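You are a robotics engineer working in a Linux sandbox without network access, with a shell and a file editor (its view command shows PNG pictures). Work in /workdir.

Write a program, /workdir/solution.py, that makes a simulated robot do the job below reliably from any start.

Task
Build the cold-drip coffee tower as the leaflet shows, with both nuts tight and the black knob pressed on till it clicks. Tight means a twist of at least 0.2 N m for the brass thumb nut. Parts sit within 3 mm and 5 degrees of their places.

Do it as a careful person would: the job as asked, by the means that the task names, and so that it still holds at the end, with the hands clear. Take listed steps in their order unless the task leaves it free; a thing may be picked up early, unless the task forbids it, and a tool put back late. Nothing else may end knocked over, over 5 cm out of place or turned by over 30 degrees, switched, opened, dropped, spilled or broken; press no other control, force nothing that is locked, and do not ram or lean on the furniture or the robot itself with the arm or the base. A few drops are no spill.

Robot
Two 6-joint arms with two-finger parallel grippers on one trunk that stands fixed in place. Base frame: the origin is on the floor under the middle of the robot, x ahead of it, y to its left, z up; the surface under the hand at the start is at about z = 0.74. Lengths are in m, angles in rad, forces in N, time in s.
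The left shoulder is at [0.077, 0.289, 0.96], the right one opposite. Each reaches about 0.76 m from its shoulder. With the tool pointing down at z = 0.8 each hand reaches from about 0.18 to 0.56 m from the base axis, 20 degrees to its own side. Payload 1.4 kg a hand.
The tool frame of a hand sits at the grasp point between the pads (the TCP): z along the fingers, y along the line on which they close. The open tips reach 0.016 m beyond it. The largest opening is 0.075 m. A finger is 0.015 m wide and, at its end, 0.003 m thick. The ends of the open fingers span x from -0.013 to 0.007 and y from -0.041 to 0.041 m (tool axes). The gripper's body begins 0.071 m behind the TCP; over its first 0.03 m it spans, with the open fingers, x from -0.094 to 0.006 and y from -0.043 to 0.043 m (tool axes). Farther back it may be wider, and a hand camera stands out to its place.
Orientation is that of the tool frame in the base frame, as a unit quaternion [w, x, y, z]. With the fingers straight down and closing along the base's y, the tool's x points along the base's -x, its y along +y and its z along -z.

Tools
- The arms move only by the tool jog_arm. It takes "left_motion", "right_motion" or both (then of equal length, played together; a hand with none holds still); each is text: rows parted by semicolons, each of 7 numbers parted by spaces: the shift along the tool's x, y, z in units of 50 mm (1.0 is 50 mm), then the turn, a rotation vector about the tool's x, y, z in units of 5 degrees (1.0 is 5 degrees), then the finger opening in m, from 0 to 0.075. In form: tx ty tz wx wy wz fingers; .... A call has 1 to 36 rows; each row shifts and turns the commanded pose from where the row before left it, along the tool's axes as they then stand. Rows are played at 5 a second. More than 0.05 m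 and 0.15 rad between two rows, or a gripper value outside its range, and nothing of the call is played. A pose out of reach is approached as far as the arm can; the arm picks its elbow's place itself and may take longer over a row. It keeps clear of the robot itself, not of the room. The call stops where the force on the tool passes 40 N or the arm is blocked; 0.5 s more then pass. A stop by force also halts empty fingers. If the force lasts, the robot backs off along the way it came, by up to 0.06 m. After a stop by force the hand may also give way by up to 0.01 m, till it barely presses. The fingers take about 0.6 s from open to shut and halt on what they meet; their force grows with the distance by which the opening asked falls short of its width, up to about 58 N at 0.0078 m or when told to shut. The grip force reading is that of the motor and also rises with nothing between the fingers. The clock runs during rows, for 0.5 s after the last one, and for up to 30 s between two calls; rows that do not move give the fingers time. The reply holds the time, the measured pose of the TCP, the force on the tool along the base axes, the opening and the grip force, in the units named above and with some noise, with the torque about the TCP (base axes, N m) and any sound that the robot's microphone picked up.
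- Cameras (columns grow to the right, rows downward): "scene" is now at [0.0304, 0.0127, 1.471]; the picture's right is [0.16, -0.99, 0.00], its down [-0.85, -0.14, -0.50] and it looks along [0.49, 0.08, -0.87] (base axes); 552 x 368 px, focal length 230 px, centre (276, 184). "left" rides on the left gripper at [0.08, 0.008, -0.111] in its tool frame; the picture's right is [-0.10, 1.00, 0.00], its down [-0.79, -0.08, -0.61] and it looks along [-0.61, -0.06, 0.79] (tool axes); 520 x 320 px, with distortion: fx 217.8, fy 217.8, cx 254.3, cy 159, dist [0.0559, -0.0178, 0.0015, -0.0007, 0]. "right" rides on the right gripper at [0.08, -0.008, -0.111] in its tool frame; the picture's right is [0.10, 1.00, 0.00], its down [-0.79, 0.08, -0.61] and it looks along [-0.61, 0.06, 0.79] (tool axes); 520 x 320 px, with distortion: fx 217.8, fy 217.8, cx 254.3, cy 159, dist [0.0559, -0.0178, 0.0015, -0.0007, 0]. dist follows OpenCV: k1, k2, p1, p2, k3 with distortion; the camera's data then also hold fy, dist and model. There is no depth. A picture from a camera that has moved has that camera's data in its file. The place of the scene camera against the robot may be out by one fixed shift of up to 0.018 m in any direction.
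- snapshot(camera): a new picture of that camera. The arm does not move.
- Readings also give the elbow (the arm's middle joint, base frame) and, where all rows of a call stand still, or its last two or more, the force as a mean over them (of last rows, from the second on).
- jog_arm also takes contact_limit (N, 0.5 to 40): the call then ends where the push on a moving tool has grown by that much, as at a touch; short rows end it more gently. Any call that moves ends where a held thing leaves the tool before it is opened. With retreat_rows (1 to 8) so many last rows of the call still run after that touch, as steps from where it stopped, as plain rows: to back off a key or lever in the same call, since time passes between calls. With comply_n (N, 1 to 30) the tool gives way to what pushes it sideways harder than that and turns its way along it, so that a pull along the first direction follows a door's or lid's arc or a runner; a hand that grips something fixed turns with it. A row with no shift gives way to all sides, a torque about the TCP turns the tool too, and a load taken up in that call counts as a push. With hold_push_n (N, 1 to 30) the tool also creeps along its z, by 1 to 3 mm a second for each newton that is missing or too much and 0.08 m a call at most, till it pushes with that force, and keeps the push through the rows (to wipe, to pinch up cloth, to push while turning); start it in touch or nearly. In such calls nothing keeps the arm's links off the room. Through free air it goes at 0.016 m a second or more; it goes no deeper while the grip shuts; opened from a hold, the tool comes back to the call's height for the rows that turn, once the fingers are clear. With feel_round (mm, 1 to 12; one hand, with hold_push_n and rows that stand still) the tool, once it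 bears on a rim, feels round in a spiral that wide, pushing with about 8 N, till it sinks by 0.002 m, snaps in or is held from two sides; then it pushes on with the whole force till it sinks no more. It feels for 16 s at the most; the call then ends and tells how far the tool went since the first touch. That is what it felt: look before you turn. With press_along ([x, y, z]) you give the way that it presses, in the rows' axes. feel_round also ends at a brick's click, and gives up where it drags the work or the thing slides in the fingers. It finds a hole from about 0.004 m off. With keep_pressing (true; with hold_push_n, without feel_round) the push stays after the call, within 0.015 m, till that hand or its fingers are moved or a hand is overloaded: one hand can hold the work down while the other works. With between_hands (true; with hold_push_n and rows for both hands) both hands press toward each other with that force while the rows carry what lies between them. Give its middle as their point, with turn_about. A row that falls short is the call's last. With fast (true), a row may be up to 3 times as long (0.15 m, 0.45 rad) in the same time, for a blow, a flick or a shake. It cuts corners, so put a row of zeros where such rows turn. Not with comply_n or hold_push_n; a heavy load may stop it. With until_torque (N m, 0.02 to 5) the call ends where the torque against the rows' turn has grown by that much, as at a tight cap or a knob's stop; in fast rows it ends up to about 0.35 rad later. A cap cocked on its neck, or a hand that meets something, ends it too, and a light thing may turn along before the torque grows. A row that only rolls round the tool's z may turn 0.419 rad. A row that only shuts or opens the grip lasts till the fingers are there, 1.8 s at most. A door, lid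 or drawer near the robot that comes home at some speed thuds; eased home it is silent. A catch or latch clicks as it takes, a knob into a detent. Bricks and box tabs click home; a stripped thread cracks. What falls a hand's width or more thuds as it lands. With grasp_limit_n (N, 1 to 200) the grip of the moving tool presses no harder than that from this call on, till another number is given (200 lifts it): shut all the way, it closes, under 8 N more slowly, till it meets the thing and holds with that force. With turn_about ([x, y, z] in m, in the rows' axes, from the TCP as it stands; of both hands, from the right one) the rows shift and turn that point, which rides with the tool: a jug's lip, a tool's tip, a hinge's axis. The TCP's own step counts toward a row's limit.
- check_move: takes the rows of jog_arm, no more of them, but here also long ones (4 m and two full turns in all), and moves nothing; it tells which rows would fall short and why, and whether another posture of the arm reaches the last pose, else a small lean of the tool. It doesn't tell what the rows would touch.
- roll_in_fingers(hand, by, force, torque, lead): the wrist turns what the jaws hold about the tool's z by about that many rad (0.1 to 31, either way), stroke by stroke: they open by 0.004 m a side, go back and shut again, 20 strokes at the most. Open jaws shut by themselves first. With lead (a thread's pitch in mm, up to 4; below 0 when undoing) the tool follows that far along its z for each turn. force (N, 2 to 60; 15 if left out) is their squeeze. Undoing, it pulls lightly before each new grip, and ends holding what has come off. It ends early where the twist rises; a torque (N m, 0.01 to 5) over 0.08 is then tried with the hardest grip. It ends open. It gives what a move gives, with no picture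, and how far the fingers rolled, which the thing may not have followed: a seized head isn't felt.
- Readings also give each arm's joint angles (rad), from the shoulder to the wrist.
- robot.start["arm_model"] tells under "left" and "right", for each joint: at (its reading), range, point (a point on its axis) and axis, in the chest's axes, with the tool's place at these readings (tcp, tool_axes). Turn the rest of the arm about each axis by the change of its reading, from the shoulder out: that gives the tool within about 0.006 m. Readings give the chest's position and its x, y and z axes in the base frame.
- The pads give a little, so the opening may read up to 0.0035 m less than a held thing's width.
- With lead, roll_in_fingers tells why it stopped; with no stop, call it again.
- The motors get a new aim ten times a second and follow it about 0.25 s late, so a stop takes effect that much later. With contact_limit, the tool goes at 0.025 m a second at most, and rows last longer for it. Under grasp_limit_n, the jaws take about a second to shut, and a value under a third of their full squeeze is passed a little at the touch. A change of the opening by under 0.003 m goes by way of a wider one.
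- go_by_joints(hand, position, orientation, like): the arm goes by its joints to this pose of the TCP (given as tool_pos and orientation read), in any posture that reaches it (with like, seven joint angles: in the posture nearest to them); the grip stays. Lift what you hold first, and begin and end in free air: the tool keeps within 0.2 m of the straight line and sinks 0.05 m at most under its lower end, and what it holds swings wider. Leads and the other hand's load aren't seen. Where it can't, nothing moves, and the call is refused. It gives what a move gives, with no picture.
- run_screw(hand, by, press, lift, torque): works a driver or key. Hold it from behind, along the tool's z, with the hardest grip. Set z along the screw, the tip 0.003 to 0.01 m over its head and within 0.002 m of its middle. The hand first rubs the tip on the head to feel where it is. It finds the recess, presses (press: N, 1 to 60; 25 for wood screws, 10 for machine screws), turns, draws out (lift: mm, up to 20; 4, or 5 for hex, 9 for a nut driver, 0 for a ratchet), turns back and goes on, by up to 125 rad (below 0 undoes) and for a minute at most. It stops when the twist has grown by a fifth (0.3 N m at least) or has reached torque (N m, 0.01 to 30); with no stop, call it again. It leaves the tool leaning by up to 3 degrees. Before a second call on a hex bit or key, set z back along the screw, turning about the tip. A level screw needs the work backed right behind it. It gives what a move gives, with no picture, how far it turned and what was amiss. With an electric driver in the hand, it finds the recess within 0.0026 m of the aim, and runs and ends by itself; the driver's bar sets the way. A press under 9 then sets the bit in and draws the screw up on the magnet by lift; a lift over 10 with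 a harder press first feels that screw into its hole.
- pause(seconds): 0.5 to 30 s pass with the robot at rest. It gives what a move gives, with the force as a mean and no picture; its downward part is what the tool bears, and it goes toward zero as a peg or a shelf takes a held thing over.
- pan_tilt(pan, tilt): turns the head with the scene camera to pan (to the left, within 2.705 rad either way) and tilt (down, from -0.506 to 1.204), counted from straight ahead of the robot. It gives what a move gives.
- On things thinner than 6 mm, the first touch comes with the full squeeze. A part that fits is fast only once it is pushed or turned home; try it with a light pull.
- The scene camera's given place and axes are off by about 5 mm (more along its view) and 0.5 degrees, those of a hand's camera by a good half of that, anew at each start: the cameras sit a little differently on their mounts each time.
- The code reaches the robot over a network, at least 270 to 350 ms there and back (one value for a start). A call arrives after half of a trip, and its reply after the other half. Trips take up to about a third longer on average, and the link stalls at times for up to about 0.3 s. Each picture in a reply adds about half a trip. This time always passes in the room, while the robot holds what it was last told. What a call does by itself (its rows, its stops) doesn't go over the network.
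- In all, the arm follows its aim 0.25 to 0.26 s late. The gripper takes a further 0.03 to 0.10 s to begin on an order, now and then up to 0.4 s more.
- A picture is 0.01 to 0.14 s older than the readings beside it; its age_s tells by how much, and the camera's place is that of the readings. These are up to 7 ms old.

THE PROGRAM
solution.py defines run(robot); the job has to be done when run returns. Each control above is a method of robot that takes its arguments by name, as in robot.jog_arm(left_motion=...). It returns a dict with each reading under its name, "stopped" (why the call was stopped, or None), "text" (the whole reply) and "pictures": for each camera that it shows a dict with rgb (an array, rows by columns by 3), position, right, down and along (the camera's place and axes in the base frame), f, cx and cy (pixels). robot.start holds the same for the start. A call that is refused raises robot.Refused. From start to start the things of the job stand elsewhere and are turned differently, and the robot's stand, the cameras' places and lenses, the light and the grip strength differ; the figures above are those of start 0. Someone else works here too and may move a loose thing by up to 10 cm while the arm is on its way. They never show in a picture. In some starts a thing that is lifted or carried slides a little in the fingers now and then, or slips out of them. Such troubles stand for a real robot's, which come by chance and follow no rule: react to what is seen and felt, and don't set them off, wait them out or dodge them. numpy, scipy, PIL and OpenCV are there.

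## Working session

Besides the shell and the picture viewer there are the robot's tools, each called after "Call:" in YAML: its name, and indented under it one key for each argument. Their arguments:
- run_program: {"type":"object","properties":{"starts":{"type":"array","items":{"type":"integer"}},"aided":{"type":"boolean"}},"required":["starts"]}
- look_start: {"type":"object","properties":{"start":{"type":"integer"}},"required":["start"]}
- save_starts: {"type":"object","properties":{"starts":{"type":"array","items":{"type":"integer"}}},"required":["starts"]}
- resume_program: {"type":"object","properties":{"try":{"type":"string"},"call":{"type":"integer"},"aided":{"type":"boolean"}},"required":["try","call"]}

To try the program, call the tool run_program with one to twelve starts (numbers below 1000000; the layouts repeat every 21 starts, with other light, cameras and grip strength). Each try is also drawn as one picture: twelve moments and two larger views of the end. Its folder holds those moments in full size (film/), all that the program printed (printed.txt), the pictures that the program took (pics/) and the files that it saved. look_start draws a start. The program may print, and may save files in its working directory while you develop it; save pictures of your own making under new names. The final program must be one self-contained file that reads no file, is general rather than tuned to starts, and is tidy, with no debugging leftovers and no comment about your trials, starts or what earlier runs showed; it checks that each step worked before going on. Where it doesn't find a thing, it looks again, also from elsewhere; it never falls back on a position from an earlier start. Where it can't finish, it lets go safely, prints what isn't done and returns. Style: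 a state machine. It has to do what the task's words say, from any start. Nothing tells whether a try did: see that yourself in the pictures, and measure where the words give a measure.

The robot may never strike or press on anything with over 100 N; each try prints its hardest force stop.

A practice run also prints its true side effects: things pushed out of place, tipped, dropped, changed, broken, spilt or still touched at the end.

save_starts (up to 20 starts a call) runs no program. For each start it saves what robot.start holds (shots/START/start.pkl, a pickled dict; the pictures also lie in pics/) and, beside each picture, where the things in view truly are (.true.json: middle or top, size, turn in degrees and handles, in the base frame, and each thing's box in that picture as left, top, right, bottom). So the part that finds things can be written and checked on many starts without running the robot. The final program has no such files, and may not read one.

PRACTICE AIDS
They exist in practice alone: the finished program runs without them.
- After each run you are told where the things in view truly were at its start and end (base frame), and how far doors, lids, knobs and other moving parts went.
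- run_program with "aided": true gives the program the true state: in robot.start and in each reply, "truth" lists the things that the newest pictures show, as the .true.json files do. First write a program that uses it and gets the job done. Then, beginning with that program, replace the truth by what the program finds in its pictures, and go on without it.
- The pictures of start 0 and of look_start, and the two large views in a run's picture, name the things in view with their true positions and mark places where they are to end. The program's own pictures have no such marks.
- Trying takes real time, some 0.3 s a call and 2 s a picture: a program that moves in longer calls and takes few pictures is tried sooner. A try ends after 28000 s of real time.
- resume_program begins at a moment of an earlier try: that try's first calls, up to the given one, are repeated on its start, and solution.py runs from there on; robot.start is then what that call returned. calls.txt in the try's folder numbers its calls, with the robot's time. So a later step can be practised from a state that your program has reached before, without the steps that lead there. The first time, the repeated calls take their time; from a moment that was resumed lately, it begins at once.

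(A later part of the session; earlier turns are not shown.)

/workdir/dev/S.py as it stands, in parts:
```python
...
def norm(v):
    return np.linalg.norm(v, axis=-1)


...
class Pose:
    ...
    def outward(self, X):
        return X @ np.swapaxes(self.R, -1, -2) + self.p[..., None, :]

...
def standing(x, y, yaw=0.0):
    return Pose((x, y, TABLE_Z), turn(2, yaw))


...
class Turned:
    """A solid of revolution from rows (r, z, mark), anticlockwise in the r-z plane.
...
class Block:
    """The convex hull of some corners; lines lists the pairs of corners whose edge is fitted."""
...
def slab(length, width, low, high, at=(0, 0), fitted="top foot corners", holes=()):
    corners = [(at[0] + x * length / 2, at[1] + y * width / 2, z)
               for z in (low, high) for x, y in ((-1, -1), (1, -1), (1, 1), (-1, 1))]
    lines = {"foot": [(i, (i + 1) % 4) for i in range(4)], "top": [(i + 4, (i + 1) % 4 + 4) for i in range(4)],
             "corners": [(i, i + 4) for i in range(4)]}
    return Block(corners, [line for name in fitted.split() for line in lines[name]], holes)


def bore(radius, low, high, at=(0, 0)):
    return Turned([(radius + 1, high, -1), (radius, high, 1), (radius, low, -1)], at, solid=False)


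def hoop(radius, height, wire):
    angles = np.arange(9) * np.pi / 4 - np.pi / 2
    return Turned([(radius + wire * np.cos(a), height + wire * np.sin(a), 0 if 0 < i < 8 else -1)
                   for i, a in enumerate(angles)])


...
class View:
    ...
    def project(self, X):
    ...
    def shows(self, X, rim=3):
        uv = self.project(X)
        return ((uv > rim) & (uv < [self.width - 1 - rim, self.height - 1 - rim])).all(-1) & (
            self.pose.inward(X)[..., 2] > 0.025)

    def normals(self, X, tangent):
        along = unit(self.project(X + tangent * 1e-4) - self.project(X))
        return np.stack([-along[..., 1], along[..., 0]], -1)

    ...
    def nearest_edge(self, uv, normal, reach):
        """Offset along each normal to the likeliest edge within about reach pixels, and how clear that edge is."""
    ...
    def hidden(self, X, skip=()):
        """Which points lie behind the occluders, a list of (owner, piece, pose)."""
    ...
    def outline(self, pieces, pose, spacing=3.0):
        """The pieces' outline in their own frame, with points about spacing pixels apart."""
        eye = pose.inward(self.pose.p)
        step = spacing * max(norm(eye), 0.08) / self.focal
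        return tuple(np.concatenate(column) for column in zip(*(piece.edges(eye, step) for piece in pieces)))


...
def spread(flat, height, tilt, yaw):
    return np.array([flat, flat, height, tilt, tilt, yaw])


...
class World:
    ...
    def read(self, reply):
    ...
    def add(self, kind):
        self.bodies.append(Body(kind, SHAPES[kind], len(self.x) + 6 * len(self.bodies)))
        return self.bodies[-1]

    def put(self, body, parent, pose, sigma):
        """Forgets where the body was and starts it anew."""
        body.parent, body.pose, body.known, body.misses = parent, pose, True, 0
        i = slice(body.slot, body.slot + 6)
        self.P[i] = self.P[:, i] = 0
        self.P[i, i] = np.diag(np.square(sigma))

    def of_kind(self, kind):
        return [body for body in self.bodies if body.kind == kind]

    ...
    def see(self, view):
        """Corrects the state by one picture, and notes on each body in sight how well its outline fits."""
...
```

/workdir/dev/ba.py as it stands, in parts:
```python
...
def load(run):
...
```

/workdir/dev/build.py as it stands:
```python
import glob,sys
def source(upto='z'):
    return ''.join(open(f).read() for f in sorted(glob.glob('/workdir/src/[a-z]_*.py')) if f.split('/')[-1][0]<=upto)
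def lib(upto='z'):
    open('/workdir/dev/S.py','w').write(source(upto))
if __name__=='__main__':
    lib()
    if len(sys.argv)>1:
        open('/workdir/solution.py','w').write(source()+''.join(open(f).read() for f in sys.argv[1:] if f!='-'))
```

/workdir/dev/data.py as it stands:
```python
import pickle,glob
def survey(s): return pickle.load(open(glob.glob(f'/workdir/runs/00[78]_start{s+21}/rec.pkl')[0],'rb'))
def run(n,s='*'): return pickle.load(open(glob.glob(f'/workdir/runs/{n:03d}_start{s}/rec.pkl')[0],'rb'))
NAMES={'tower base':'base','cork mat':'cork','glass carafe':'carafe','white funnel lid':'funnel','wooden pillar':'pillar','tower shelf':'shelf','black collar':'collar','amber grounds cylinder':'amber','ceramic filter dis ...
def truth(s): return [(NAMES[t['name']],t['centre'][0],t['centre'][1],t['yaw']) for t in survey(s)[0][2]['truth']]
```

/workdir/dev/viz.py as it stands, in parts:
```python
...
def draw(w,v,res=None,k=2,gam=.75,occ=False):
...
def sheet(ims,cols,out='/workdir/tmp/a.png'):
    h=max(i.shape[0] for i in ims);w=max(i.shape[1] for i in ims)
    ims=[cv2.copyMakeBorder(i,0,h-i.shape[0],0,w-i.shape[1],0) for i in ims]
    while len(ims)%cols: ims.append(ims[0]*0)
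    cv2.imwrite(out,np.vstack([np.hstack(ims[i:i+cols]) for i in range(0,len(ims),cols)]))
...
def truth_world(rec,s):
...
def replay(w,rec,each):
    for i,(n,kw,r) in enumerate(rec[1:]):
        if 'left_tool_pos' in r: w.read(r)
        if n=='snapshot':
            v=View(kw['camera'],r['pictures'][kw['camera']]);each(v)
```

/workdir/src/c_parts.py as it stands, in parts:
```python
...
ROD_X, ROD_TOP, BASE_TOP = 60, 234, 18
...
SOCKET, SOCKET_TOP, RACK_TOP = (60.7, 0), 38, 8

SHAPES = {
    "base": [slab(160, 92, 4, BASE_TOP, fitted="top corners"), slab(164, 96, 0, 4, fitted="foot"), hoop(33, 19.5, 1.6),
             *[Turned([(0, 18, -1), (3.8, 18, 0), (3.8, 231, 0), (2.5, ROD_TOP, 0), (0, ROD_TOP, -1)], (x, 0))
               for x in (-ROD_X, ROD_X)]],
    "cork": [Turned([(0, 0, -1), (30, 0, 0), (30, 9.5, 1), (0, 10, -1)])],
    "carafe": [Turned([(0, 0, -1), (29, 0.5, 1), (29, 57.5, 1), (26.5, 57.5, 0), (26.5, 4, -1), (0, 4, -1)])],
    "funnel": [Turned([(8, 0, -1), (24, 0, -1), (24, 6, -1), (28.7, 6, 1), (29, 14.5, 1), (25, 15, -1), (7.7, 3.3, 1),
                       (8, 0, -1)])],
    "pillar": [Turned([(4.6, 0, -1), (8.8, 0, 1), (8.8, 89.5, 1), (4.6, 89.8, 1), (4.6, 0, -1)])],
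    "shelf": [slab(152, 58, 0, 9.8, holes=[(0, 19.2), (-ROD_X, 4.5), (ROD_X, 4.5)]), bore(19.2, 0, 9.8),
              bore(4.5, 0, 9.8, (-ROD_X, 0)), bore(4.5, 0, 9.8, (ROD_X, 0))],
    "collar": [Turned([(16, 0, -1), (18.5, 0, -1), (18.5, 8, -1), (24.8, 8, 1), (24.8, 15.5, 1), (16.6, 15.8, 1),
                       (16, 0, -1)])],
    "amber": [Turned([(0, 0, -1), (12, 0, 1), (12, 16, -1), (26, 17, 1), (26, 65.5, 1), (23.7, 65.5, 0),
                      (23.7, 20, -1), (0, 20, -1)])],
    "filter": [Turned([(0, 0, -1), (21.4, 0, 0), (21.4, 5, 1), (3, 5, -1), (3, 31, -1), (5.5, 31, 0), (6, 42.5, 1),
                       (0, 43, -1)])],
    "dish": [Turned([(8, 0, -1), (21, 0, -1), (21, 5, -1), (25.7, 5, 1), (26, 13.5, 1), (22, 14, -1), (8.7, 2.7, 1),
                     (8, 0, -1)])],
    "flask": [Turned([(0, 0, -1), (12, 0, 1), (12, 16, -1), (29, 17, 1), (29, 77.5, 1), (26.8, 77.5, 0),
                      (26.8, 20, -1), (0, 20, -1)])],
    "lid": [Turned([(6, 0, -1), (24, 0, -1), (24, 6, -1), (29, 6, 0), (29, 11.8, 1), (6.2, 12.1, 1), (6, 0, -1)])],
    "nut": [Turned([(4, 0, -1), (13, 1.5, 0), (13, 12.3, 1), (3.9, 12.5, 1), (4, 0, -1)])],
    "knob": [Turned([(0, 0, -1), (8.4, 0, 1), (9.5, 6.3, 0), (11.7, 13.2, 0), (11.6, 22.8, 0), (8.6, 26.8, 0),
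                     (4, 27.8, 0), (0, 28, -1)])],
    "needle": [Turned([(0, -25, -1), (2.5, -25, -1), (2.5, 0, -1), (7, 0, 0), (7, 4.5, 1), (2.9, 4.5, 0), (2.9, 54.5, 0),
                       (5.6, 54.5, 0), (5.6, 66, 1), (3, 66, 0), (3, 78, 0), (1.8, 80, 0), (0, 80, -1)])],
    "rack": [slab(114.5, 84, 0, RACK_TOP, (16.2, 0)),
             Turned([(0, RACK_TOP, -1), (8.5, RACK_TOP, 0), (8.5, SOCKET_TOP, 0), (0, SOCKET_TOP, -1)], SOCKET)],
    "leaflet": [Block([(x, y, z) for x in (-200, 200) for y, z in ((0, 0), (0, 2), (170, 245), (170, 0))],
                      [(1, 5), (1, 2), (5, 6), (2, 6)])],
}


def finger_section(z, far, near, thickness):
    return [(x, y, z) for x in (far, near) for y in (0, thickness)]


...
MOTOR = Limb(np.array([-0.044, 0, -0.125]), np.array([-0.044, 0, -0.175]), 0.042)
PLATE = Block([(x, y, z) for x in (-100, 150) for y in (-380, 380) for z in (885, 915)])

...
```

View /workdir/start0/pics/000_scene.png

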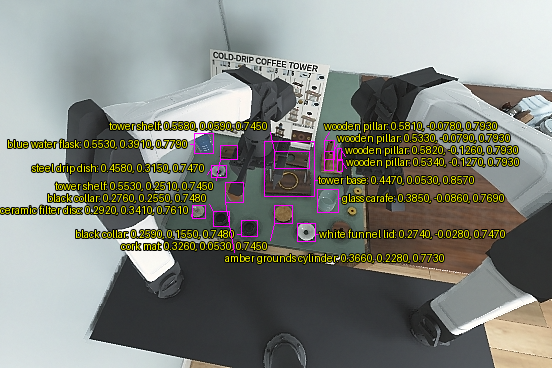

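```bash
cd /workdir; ls tmp pics start0/pics runs/003_start0 runs/003_start0/* | head -120; cat dev/t2.py dev/shp.py dev/e4.py
```

```text
runs/003_start0/calls.txt
runs/003_start0/film.png
runs/003_start0/printed.txt
runs/003_start0/solution.py

pics:

runs/003_start0:
calls.txt
film
film.png
pics
printed.txt
solution.py

runs/003_start0/film:
00_0s.png
01_6s.png
02_6s.png
03_6s.png
04_11s.png
05_11s.png
06_17s.png
07_17s.png
08_23s.png
09_29s.png
10_29s.png
11_32s.png

runs/003_start0/pics:
000_left.json
000_left.png
000_right.json
000_right.png
000_scene.json
000_scene.png
004_left.json
004_left.png
006_scene.json
006_scene.png
008_left.json
008_left.png
011_left.json
011_left.png
013_left.json
013_left.png
015_left.json
015_left.png
018_left.json
018_left.png
020_left.json
020_left.png
022_left.json
022_left.png
025_left.json
025_left.png
027_left.json
027_left.png
029_left.json
029_left.png
032_left.json
032_left.png
034_left.json
034_left.png

start0/pics:
000_left.json
000_left.png
000_right.json
000_right.png
000_scene.json
000_scene.png

tmp:
a.png
b.png
c.png
kin0.py
from viz import *
rec=data.run(5);w=truth_world(rec,0);V=[]
for k,x,y in [('knob',.4868,-.1277),]: pass
import pickle
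B=pickle.load(open('bod1.pkl','rb'))
for k,(p,R) in zip(['knob','nut','nut','lid'],B[16:20]): w.put(w.add(k),None,standing(*p[:2]),spread(2e-3,1e-4,1e-3,.01))
def each(v):
    if len(V)<35: w.see(v);v.maps={};V.append(v)
replay(w,rec,each)
def grid(im,res,ox,oy,step=10):
    im=(255*(im/255.)**.7).astype(np.uint8)
    for t in range(-200,300,step):
        x=int(round(ox+t/res));y=int(round(oy-t/res))
        for j in range(0,im.shape[0],6):
            if 0<=x<im.shape[1]: im[j,x]=(0,0,255) if t else (255,0,0)
        for j in range(0,im.shape[1],6):
            if 0<=y<im.shape[0]: im[y,j]=(0,0,255) if t else (255,0,0)
    return im
def side(v,p,hw,z0,z1,res):
    d=unit((v.pose.p-p)*[1,1,0]);u=np.cross(UP,d)
    a,z=np.meshgrid(np.arange(-hw,hw,res),np.arange(z1,z0,-res));X=p+(a[...,None]*u+z[...,None]*UP)*MM
    return grid(cv2.remap(v.rgb[:,:,::-1].copy(),v.project(X).astype(np.float32),None,cv2.INTER_CUBIC),res,hw/res,z1/res)
def top(v,pose,z,hx,hy,res):
    a,b=np.meshgrid(np.arange(-hx,hx,res),np.arange(hy,-hy,-res));X=pose.outward(np.stack([a,b,0*a+z],-1)*MM)
    return grid(cv2.remap(v.rgb[:,:,::-1].copy(),v.project(X).astype(np.float32),None,cv2.INTER_CUBIC),res,hx/res,hy/res)
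if __name__=='__main__':
    rack=w.pose(w.of_kind('rack')[0]);nd=w.pose(w.of_kind('needle')[0]);print(w.of_kind('needle')[0].pose.p*1e3)
    p=rack.outward(np.array([[62,0,0]])*MM)[0]
    a=[side(V[i],p,16,0,130,.15) for i in (25,26,27,28,29)]
    b=np.vstack([top(V[i],rack,8,90,54,.25) for i in (26,27)])
    cv2.imwrite('../tmp/a.png',np.hstack([x[:864] for x in a]+[b]))
from viz import *
import sys
acc={}
def basis(pc,X):
    """displacement of each point for each parameter: (n,3,k)"""
    if isinstance(pc,Turned):
        L=X-pc.at;r=np.hypot(L[:,0],L[:,1]);u=L*[1,1,0]/r[:,None];P=np.c_[r,L[:,2]]
        d=np.diff(pc.v,axis=0);t=np.clip(((P[:,None]-pc.v[:-1])*d).sum(2)/(d*d).sum(1),0,1);dist=norm(P[:,None]-pc.v[:-1]-t[...,None]*d)
        j=dist.argmin(1);i=np.arange(len(X));s=t[i,j];B=np.zeros((len(X),3,2*len(pc.v)+1))
        for jj,ww in ((j,1-s),(j+1,s)): B[i,:,2*jj]+=u*ww[:,None];B[i,2,2*jj+1]+=ww
        B[:,0,-1]=np.sign(pc.at[0]);return B,dist.min(1)<1e-5
    lo,hi=pc.v.min(0),pc.v.max(0);f=(X-lo)/(hi-lo);B=np.zeros((len(X),3,6))
    for a in range(3): B[:,a,2*a]=1-f[:,a];B[:,a,2*a+1]=f[:,a]
    return B,abs((X@pc.planes[:,:3].T+pc.planes[:,3]).max(1))<1e-5
def gather(w,v,res,maxd=.33):
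    for b,s in res.items():
        if b.kind=='finger' or s.fit<.35 or norm(w.pose(b).p-v.pose.p)>(maxd if b.kind not in('base','leaflet') else .9 if b.kind=='leaflet' else .4): continue
        s.place(w);off,cl=v.nearest_edge(s.uv,s.normal,1.2);G=np.einsum('ni,nij->nj',s.normal,s.motion[:,:,:3])@w.pose(b).R
        wt=cl/(1+(off/.7)**2)/.25
        for k,pc in enumerate(b.pieces):
            B,on=basis(pc,s.X)
            if on.any(): acc.setdefault((b.kind,k),[]).append((np.einsum('ni,nik->nk',G,B)[on]*MM,off[on],wt[on]))
def report(kinds=None):
    for (kind,k),L in sorted(acc.items()):
        if kinds and kind not in kinds: continue
        J,off,wt=(np.concatenate(z) for z in zip(*L));x=np.zeros(J.shape[1])
        A=J.T@(J*wt[:,None])+np.eye(len(x))/.5**2;x=np.linalg.solve(A,J.T@(wt*off));sd=np.sqrt(np.diag(np.linalg.inv(A)));pc=SHAPES[kind][k]
        f=lambda v,d,s:'%.1f'%v+('%+.1f'%d if s<.2 and abs(d)>.1 else '?' if s>=.2 else '')
        if isinstance(pc,Turned): print(kind,f(abs(pc.at[0])*1e3,x[-1],sd[-1]) if pc.at[0] else '',' '.join('(%s,%s)'%(f(v[0]*1e3,x[2*j],sd[2*j]),f(v[1]*1e3,x[2*j+1],sd[2*j+1])) for j,v in enumerate(pc.v) if pc.mark[j]>=0),'res %.2f'%np.median(abs(off[wt>0])))
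        else: print(kind,[f(v,d,s) for v,d,s in zip(np.c_[pc.v.min(0),pc.v.max(0)].ravel()*1e3,x,sd)],'res %.2f'%np.median(abs(off[wt>0])))
if __name__=='__main__':
    B=pickle.load(open('bod1.pkl','rb'));keep=[]
    for n in (5,4):
        rec=data.run(n);w=truth_world(rec,0);V=[]
        for k,(p,R) in zip(['knob','nut','nut','lid'],B[16:20]): w.put(w.add(k),None,standing(*p[:2]),spread(2e-3,1e-4,1e-3,.01))
        def each(v):
            if len(V)<35:
                res=w.see(v);gather(w,v,res);V.append(1)
                if n==5 and len(V) in(14,18,27,32): keep.append(zoom(v,SHAPES['base'],w.pose(w.of_kind('base')[0]),700))
        replay(w,rec,each)
    for s in range(6):
        rec=data.survey(s);w=truth_world(rec,s);replay(w,rec,lambda v:gather(w,v,w.see(v)))
    report();sheet(keep,2)
def R2q(R):
    q=Rot.from_matrix(R).as_quat(); return [float(q[3]),float(q[0]),float(q[1]),float(q[2])]
POSES=[({'left':(0.36,0.31,1.10,-15,25),'right':(0.36,-0.26,1.10,25,25)},0.075),
       ({'left':(0.42,0.27,1.03,-10,15),'right':(0.42,-0.15,1.03,10,25)},0.0),
       ({'left':(0.24,0.24,1.0,-10,0),'right':(0.24,-0.10,1.0,15,0)},0.04),
       ({'left':(0.30,0.25,1.02,-50,15),'right':(0.30,-0.08,1.02,50,15)},0.075)]
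def run(robot):
    robot=Log(robot); t=time.time()
    c={h:ik(h,*meas(robot.start,h)) for h in SG}
    try:
        for i,(P,op) in enumerate(POSES):
            Q={h:ik(h,P[h][:3],orient(*P[h][3:])) for h in SG}
            kw={}
            for h in SG:
                out=[];p0,R0=fk(h,c[h])
                for k in range(14):
                    p,R=fk(h,c[h]+(Q[h]-c[h])*min(1,(k+1)/12)); out.append(' '.join('%.6f'%x for x in [*(R0.T@(p-p0)/0.05),*(np.degrees(rv(R0.T@R))/5),op])); p0,R0=p,R
                kw[h+'_motion']=';'.join(out)
            c=Q; r=robot.jog_arm(**kw)
            if r['stopped']: print(r['text'])
            for cam in ['left','right']+['scene']*(i in (0,)): robot.snapshot(camera=cam)
    finally:
        import os
        print('real',time.time()-t,t,os.getcwd(),os.path.exists('/workdir/dev/kin.py'),os.cpu_count())
        robot.save()
```

```bash
cd /workdir; python3 - <<'E'
import cv2,glob,numpy as np
fs=sorted(glob.glob('runs/003_start0/pics/*left.png'))
ims=[cv2.imread(f)[::-1,::-1] for f in fs]
ims=[cv2.putText(i.copy(),f[-12:-4],(5,20),0,.6,(0,0,255),2) for i,f in zip(ims,fs)]
while len(ims)%4: ims.append(ims[0]*0)
cv2.imwrite('tmp/a.png',cv2.resize(np.vstack([np.hstack(ims[i:i+4]) for i in range(0,len(ims),4)]),None,fx=.75,fy=.75,interpolation=cv2.INTER_AREA))
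E
```

```text
(no output)
```

View /workdir/tmp/a.png

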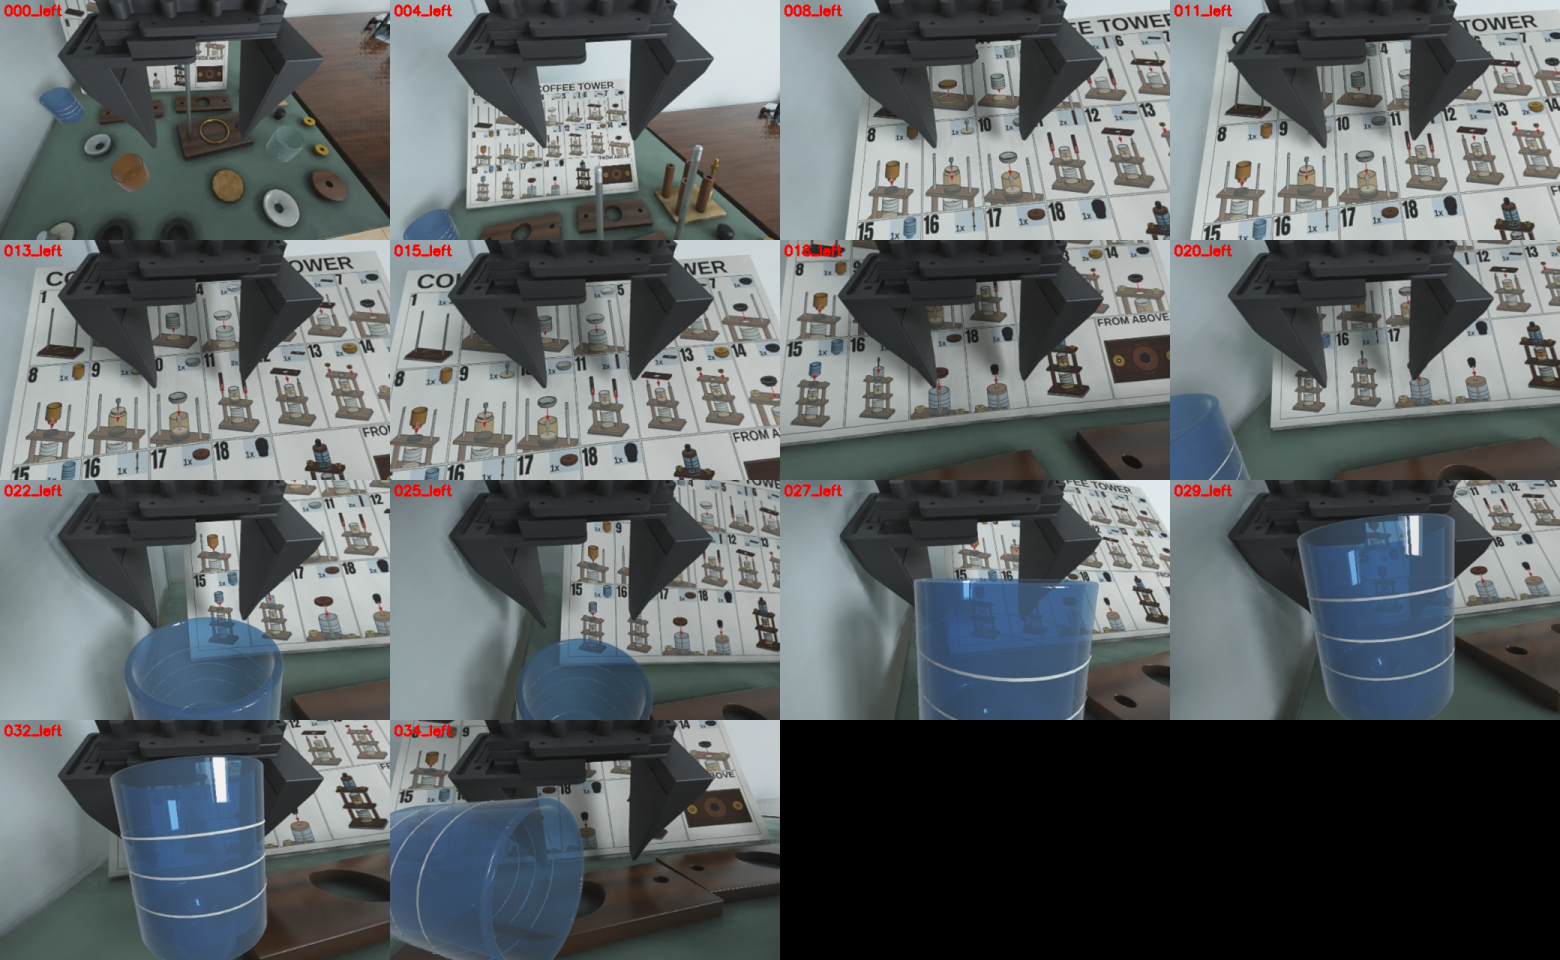

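```bash
cd /workdir; python3 - <<'E'
import re
s=open('src/c_parts.py').read()
a=s.index('SHAPES = {');b=s.index('def finger_section')
s=s[:a]+'''SHAPES = {
    "base": [slab(160, 92, 5, BASE_TOP, fitted="top corners"), slab(163, 95, 0, 5, fitted=""), hoop(33.2, 20.3, 1.6),
             *[Turned([(0, 18, -1), (3.9, 18, 0), (3.9, 231, 0), (2.5, ROD_TOP, 0), (0, ROD_TOP, -1)], (x, 0))
               for x in (-ROD_X, ROD_X)]],
    "cork": [Turned([(0, 0, -1), (29.8, 0, 0), (29.8, 9.2, 1), (0, 10, -1)])],
    "carafe": [Turned([(0, 0, -1), (29, 1, 1), (29, 57.5, 1), (26.5, 57.5, 0), (26.5, 4, -1), (0, 4, -1)])],
    "funnel": [Turned([(8, 0, -1), (24, 0, -1), (24, 6, -1), (28.7, 6, 1), (29, 14.5, 1), (25, 15, -1), (7.7, 3.3, 1),
                       (8, 0, -1)])],
    "pillar": [Turned([(4.6, 0, -1), (8.8, 0, 1), (8.8, 89.5, 1), (4.6, 89.8, 1), (4.6, 0, -1)])],
    "shelf": [slab(152, 58.4, 0, 9.8, holes=[(0, 19.2), (-ROD_X, 4.5), (ROD_X, 4.5)]), bore(19.2, 0, 9.8),
              bore(4.5, 0, 9.8, (-ROD_X, 0)), bore(4.5, 0, 9.8, (ROD_X, 0))],
    "collar": [Turned([(16, 0, -1), (18.5, 0, -1), (18.5, 7.8, -1), (24.8, 7.8, 1), (24.8, 15.7, 1), (16.6, 16, 1),
                       (16, 0, -1)])],
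    "amber": [Turned([(0, 0, -1), (12, 0, 1), (12, 16, -1), (26, 17.5, 1), (26, 65.5, 1), (23.7, 65.5, 0),
                      (23.7, 20, -1), (0, 20, -1)])],
    "filter": [Turned([(0, 0, -1), (21.4, 0, 0), (21.4, 5, 1), (3, 5, -1), (3, 31, -1), (5.8, 31, 0), (6, 42.5, 1),
                       (0, 43, -1)])],
    "dish": [Turned([(8, 0, -1), (21, 0, -1), (21, 5.3, -1), (25.7, 5.3, 1), (26, 13.5, 1), (22, 14, -1), (8.7, 2.7, 1),
                     (8, 0, -1)])],
    "flask": [Turned([(0, 0, -1), (12, 0, 1), (12, 16, -1), (29, 17, 1), (29, 77.5, 1), (26.8, 77.5, 0),
                      (26.8, 20, -1), (0, 20, -1)])],
    "lid": [Turned([(6, 0, -1), (24, 0, -1), (24, 5.2, -1), (29, 5.2, 0), (29, 11.8, 1), (6.2, 12.1, 1), (6, 0, -1)])],
    "nut": [Turned([(4, 0, -1), (13, 1.5, 0), (13, 12.3, 1), (3.9, 12.5, 1), (4, 0, -1)])],
    "knob": [Turned([(0, 0, -1), (8.4, 0, 1), (9.5, 6.3, 0), (11.7, 13.2, 0), (11.6, 22.8, 0), (8.6, 26.8, 0),
                     (4, 27.8, 0), (0, 28, -1)])],
    "needle": [Turned([(0, -25, -1), (2.5, -25, -1), (2.5, 0, -1), (7, 0, 0), (7, 4.5, 1), (3, 4.5, 0), (3, 54.5, 0),
                       (5.6, 54.5, 0), (5.6, 66, 1), (3.2, 66, 0), (3.2, 78, 0), (1.8, 80, 0), (0, 80, -1)])],
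    "rack": [slab(114.5, 84.5, 1, 7.5, (16.2, 0)),
             Turned([(0, RACK_TOP, -1), (8.5, RACK_TOP, 0), (8.5, SOCKET_TOP, 0), (0, SOCKET_TOP, -1)], SOCKET)],
    "leaflet": [Block([(x, y, z) for x in (-200, 200) for y, z in ((0, 0), (0, 2), (170, 245), (170, 0))],
                      [(1, 5), (1, 2), (5, 6), (2, 6)])],
}


'''+s[b:]
s=s.replace("for x in (-100, 150) for y in (-380, 380)","for x in (-100, 142) for y in (-380, 380)")
open('src/c_parts.py','w').write(s)
E
cd dev; python3 build.py; sed -i "s/for s in range(6):/for s in range(3):/" shp.py; time python3 shp.py
```

```text
amber  (12.0?,0.0?) (26.0,17.5+0.1) (26.0,65.5) (23.7,65.5-0.1) res 0.34
base ['-80.0+0.8', '80.0-0.4', '-46.0+0.1', '46.0+0.4', '5.0?', '18.0-0.3'] res 0.52
base  (34.3-0.3,19.2-0.7) (34.8-0.2,20.3?) (34.3+0.7,21.4-0.7) (33.2?,21.9+0.1) (32.1+0.9,21.4+0.5) (31.6,20.3?) (32.1+0.7,19.2+0.4) res 0.89
base 60.0 (3.9,18.0?) (3.9,231.0?) (2.5?,234.0) res 0.52
base 60.0+0.2 (3.9,18.0?) (3.9,231.0?) (2.5?,234.0?) res 0.46
carafe  (29.0,1.0+0.1) (29.0,57.5) (26.5+0.1,57.5-0.1) res 0.32
collar  (24.8,7.8) (24.8,15.7-0.1) (16.6,16.0+0.1) res 0.33
cork  (29.8-0.1,0.0-0.6) (29.8,9.2-0.2) res 0.35
dish  (25.7,5.3) (26.0,13.5) (8.7,2.7) res 0.15
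filter  (21.4-0.4,0.0?) (21.4,5.0+0.4) (5.8+0.3,31.0?) (6.0+0.2,42.5-0.3) res 0.31
flask  (12.0?,0.0?) (29.0,17.0+0.2) (29.0-0.2,77.5+0.2) (26.8,77.5) res 0.36
funnel  (28.7,6.0+0.2) (29.0,14.5) (7.7,3.3+0.3) res 0.15
knob  (8.4+0.1,0.0-0.2) (9.5,6.3?) (11.7,13.2?) (11.6,22.8?) (8.6?,26.8?) (4.0?,27.8?) res 0.15
lid  (29.0-0.1,5.2-0.4) (29.0,11.8) (6.2+0.1,12.1+0.1) res 0.26
needle  (7.0?,0.0?) (7.0,4.5-0.1) (3.0,4.5?) (3.0,54.5?) (5.6,54.5+0.4) (5.6,66.0) (3.2+0.2,66.0?) (3.2+0.3,78.0?) (1.8?,80.0-0.1) res 0.19
nut  (13.0-0.1,1.5+0.2) (13.0,12.3) (3.9+0.1,12.5) res 0.24
pillar  (8.8-0.1,0.0-0.2) (8.8,89.5) (4.6,89.8) res 0.18
rack ['-41.0-0.5', '73.5-0.2', '-42.2+0.2', '42.2+0.4', '1.0+0.3', '7.5-0.3'] res 0.31
rack 60.7 (8.5,8.0?) (8.5,38.0?) res 0.65
shelf ['-76.0', '76.0', '-29.2-0.1', '29.2', '0.0+0.5', '9.8'] res 0.20
shelf  (19.2+0.1,9.8) res 0.22
shelf 60.0 (4.5,9.8) res 0.18
shelf 60.0+0.1 (4.5,9.8+0.2) res 0.17
real	0m35.048s
user	0m34.143s
sys	0m0.303s
```

View /workdir/tmp/a.png

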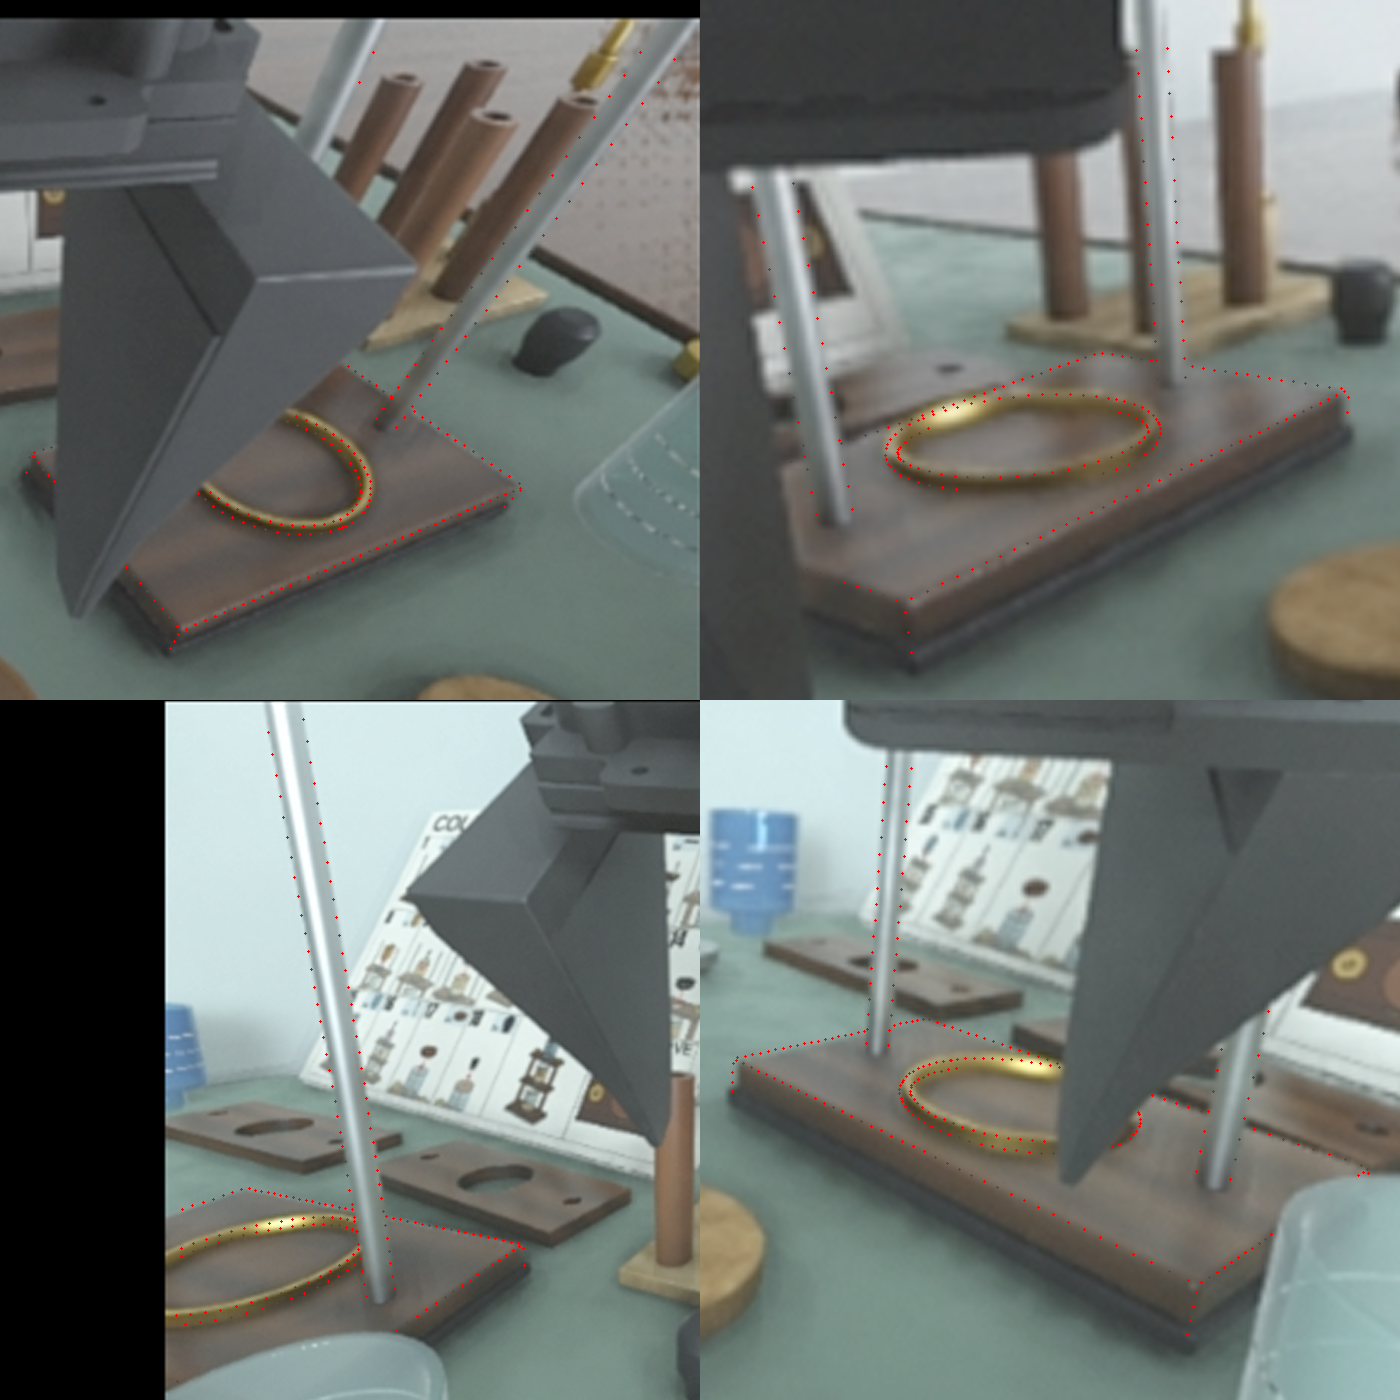

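```bash
cd /workdir; python3 - <<'E'
s=open('src/c_parts.py').read()
s=s.replace("hoop(33.2, 20.3, 1.6),","\n             Turned([(34.6, 18, 0), (34.6, 21, 0), (33.8, 22.6, 0), (32.4, 22.6, 0), (31.6, 21, 0), (31.6, 18, 1)]),").replace('fitted=""), \n','fitted=""),\n')
s=s.replace("(3.9, 18, 0), (3.9, 231, 0), (2.5, ROD_TOP, 0)","(3, 18, 0), (3, 232, 0), (2, ROD_TOP, 0)")
open('src/c_parts.py','w').write(s)
E
cd dev; python3 build.py; sed -i "s/report();/report(sys.argv[1:]);/" shp.py; time python3 shp.py base
```

```text
base ['-80.0+0.6', '80.0-0.3', '-46.0+0.2', '46.0+0.4', '5.0?', '18.0-0.3'] res 0.61
base  (34.6?,18.0?) (34.6,21.0?) (33.8+0.3,22.6) (32.4-0.2,22.6-0.8) (31.6-0.2,21.0?) (31.6+0.3,18.0+0.2) res 0.88
base 60.0+0.2 (3.0,18.0?) (3.0,232.0?) (2.0?,234.0) res 0.88
base 60.0 (3.0,18.0?) (3.0+0.3,232.0?) (2.0?,234.0?) res 0.92
real	0m34.036s
user	0m33.680s
sys	0m0.175s
```

View /workdir/tmp/a.png

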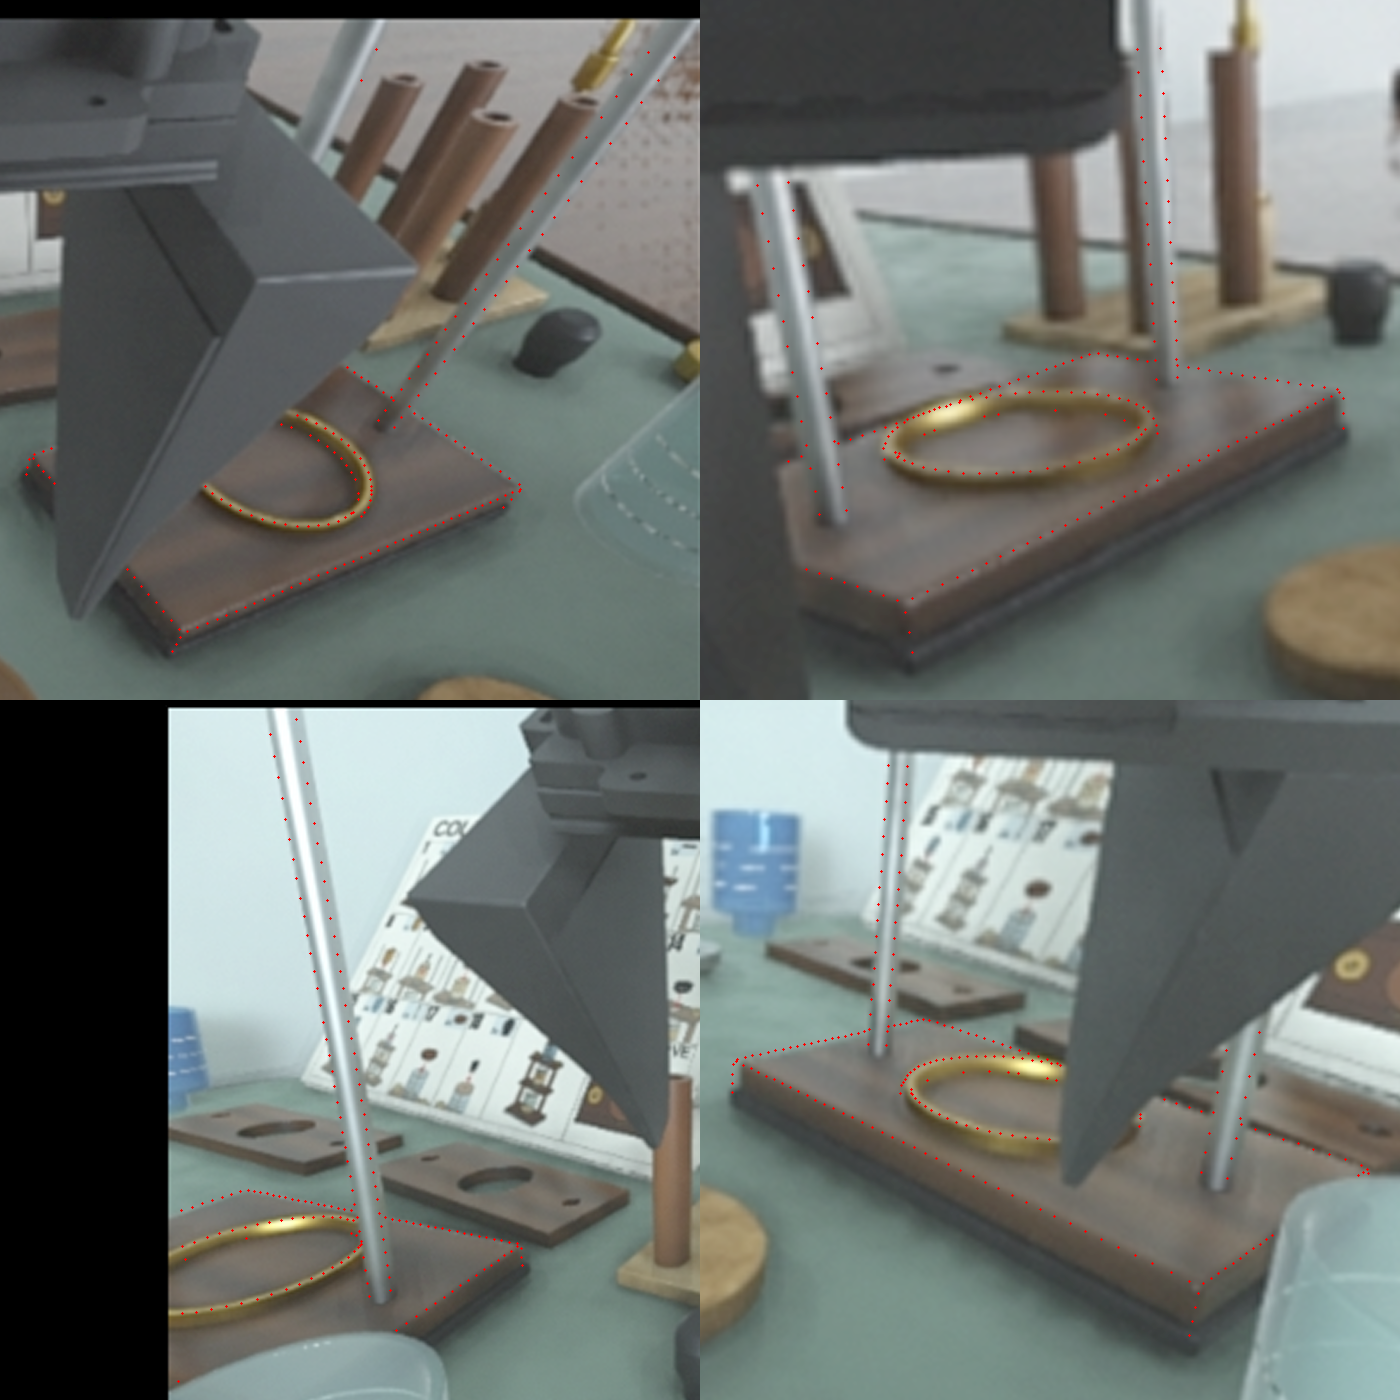

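```bash
cd /workdir; sed -i 's/(3, 18, 0), (3, 232, 0), (2, ROD_TOP, 0)/(3.9, 18, 0), (3.9, 231, 0), (2.5, ROD_TOP, 0)/' src/c_parts.py; cd dev; python3 build.py; cat > shp2.py <<'E'
from viz import *
import itertools
B=pickle.load(open('bod1.pkl','rb'));K=[]
for n in (5,4):
    rec=data.run(n);w=truth_world(rec,0);V=[];base=w.of_kind('base')[0]
    for k,(p,R) in zip(['knob','nut','nut','lid'],B[16:20]): w.put(w.add(k),None,standing(*p[:2]),spread(2e-3,1e-4,1e-3,.01))
    def each(v):
        if len(V)<35:
            res=w.see(v);V.append(1);v.maps={}
            if base in res and norm(v.pose.p-w.pose(base).p)<.36: K.append((v,w.pose(base)))
    replay(w,rec,each)
print(len(K))
def score(pcs,skipbase=True):
    tot=0;n=0
    for v,pose in K:
        X,t,nn=v.outline(pcs,pose,3);P=pose.outward(X+3e-4*nn);keep=v.shows(P)
        if keep.sum()<3: continue
        occ=v.occluders;v.occluders=[o for o in occ if getattr(o[0],'kind','')!='base']+[(None,pc,pose) for pc in pcs if pc.solid]
        keep[keep]=~v.hidden(P[keep]);v.occluders=occ
        if keep.sum()<3: continue
        Xw=pose.outward(X[keep]);uv=v.project(Xw);nr=v.normals(Xw,t[keep]@pose.R.T)
        off,cl=v.nearest_edge(uv,nr,1.);tot+=(np.minimum(1.5*cl,1)*np.exp(-.5*(off/.6)**2)).sum();n+=len(off)
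    return tot/n
def grid(name,f,*ranges):
    R=sorted([(score(f(*a)),a) for a in itertools.product(*ranges)],reverse=True);print(name,[('%.2f'%s,a) for s,a in R[:6]])
grid('rod',lambda r:[Turned([(0,18,-1),(r,18,0),(r,231,0),(0,231,-1)],(x,0)) for x in(-60,60)],[3,3.4,3.7,3.9,4.1,4.3])
grid('hoop',lambda R,z,wi:[hoop(R,z,wi)],[32.5,33,33.5,34],[18.5,19.2,20,20.8],[1.6,2,2.4,2.8])
grid('band',lambda a,b,h:[Turned([(b,18,1),(b,h,1),(a,h,1),(a,18,1)])],[31,31.7,32.4],[34,34.7,35.4],[20.5,21.3,22,22.8])
grid('top',lambda l,wd,h:[slab(l,wd,5,h,fitted='top')],[158,159,160,161],[91,92,93],[17,17.5,18])
grid('seam',lambda l,wd,h:[slab(l,wd,h,18,fitted='foot')],[159,160,161],[91,92,93],[4,5,6,7,8])
grid('foot',lambda l,wd,h:[slab(l,wd,h,6,fitted='foot')],[160,162,164,166],[92,94,96,98],[0,1,2,3])
E
time python3 shp2.py
```

```text
21
rod [('0.54', (4.1,)), ('0.52', (3.9,)), ('0.51', (4.3,)), ('0.46', (3.7,)), ('0.34', (3.4,)), ('0.22', (3,))]
hoop [('0.45', (34, 20.8, 1.6)), ('0.44', (34, 20.8, 2)), ('0.42', (34, 19.2, 2.8)), ('0.42', (34, 20, 2)), ('0.41', (34, 20, 2.4)), ('0.41', (33, 20.8, 2.8))]
band [('0.49', (31, 34.7, 22.8)), ('0.48', (31, 34, 22.8)), ('0.46', (31.7, 34.7, 22.8)), ('0.45', (31, 35.4, 22.8)), ('0.44', (31.7, 34, 22.8)), ('0.43', (32.4, 34.7, 22.8))]
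top [('0.59', (158, 93, 17.5)), ('0.57', (158, 92, 17.5)), ('0.57', (158, 92, 18)), ('0.57', (159, 93, 17.5)), ('0.56', (159, 92, 18)), ('0.55', (158, 91, 17.5))]
seam [('0.54', (159, 93, 8)), ('0.51', (159, 92, 7)), ('0.51', (161, 93, 7)), ('0.51', (161, 92, 7)), ('0.51', (159, 93, 7)), ('0.50', (160, 92, 7))]
foot [('0.56', (162, 94, 1)), ('0.54', (162, 96, 2)), ('0.54', (164, 94, 2)), ('0.54', (164, 96, 2)), ('0.54', (162, 92, 1)), ('0.53', (162, 94, 2))]
real	0m34.844s
user	0m33.524s
sys	0m0.650s
```

```bash
cd /workdir/dev; python3 - <<'E'
s=open('shp2.py').read()
s=s[:s.index("grid('rod'")]+'''
grid('band',lambda a,b,h:[Turned([(b,18,1),(b,h,1),(a,h,1),(a,18,1)])],[30,30.5,31,31.5],[34,34.5,35],[22.5,23,23.5,24])
grid('band2',lambda a,b,h:[Turned([(b,18,1),(b,h,0),(a,h,0),(a,18,1)])],[30.5,31,31.5],[34,34.5,35],[22,22.5,23,23.5,24])
grid('top',lambda l,wd,h:[slab(l,wd,5,h,fitted='top')],[156,157,158,159],[91,92,93],[17.5,18])
# leaflet: rectify
ims=[]
for s in range(0,20,3):
    rec=data.survey(s);w=truth_world(rec,s);VV=[]
    replay(w,rec,lambda v:(w.see(v),VV.append(v)))
    ims+=[draw(w,v,{},1) for v in (VV[2],VV[0],VV[1])]
    pickle.dump([(v.camera,v.rgb,v.pose.p,v.pose.R,v.focal,v.centre,v.dist) for v in VV],open(f'../tmp/v{s}.pkl','wb'))
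sheet(ims[:12],3)
'''
open('shp2.py','w').write(s)
E
time python3 shp2.py
```

```text
21
band [('0.51', (31, 34.5, 23)), ('0.50', (30.5, 34.5, 23)), ('0.49', (31, 35, 23)), ('0.49', (31.5, 34.5, 23)), ('0.49', (31, 34.5, 23.5)), ('0.48', (31, 34, 23))]
band2 [('0.44', (31.5, 34.5, 23.5)), ('0.44', (31, 34.5, 23)), ('0.44', (31, 34.5, 23.5)), ('0.44', (31.5, 34, 23.5)), ('0.44', (31, 35, 23)), ('0.43', (30.5, 34.5, 23))]
top [('0.59', (158, 93, 17.5)), ('0.58', (157, 93, 17.5)), ('0.57', (158, 92, 17.5)), ('0.57', (158, 92, 18)), ('0.57', (159, 93, 17.5)), ('0.57', (157, 92, 17.5))]
real	0m53.504s
user	0m51.681s
sys	0m0.786s
```

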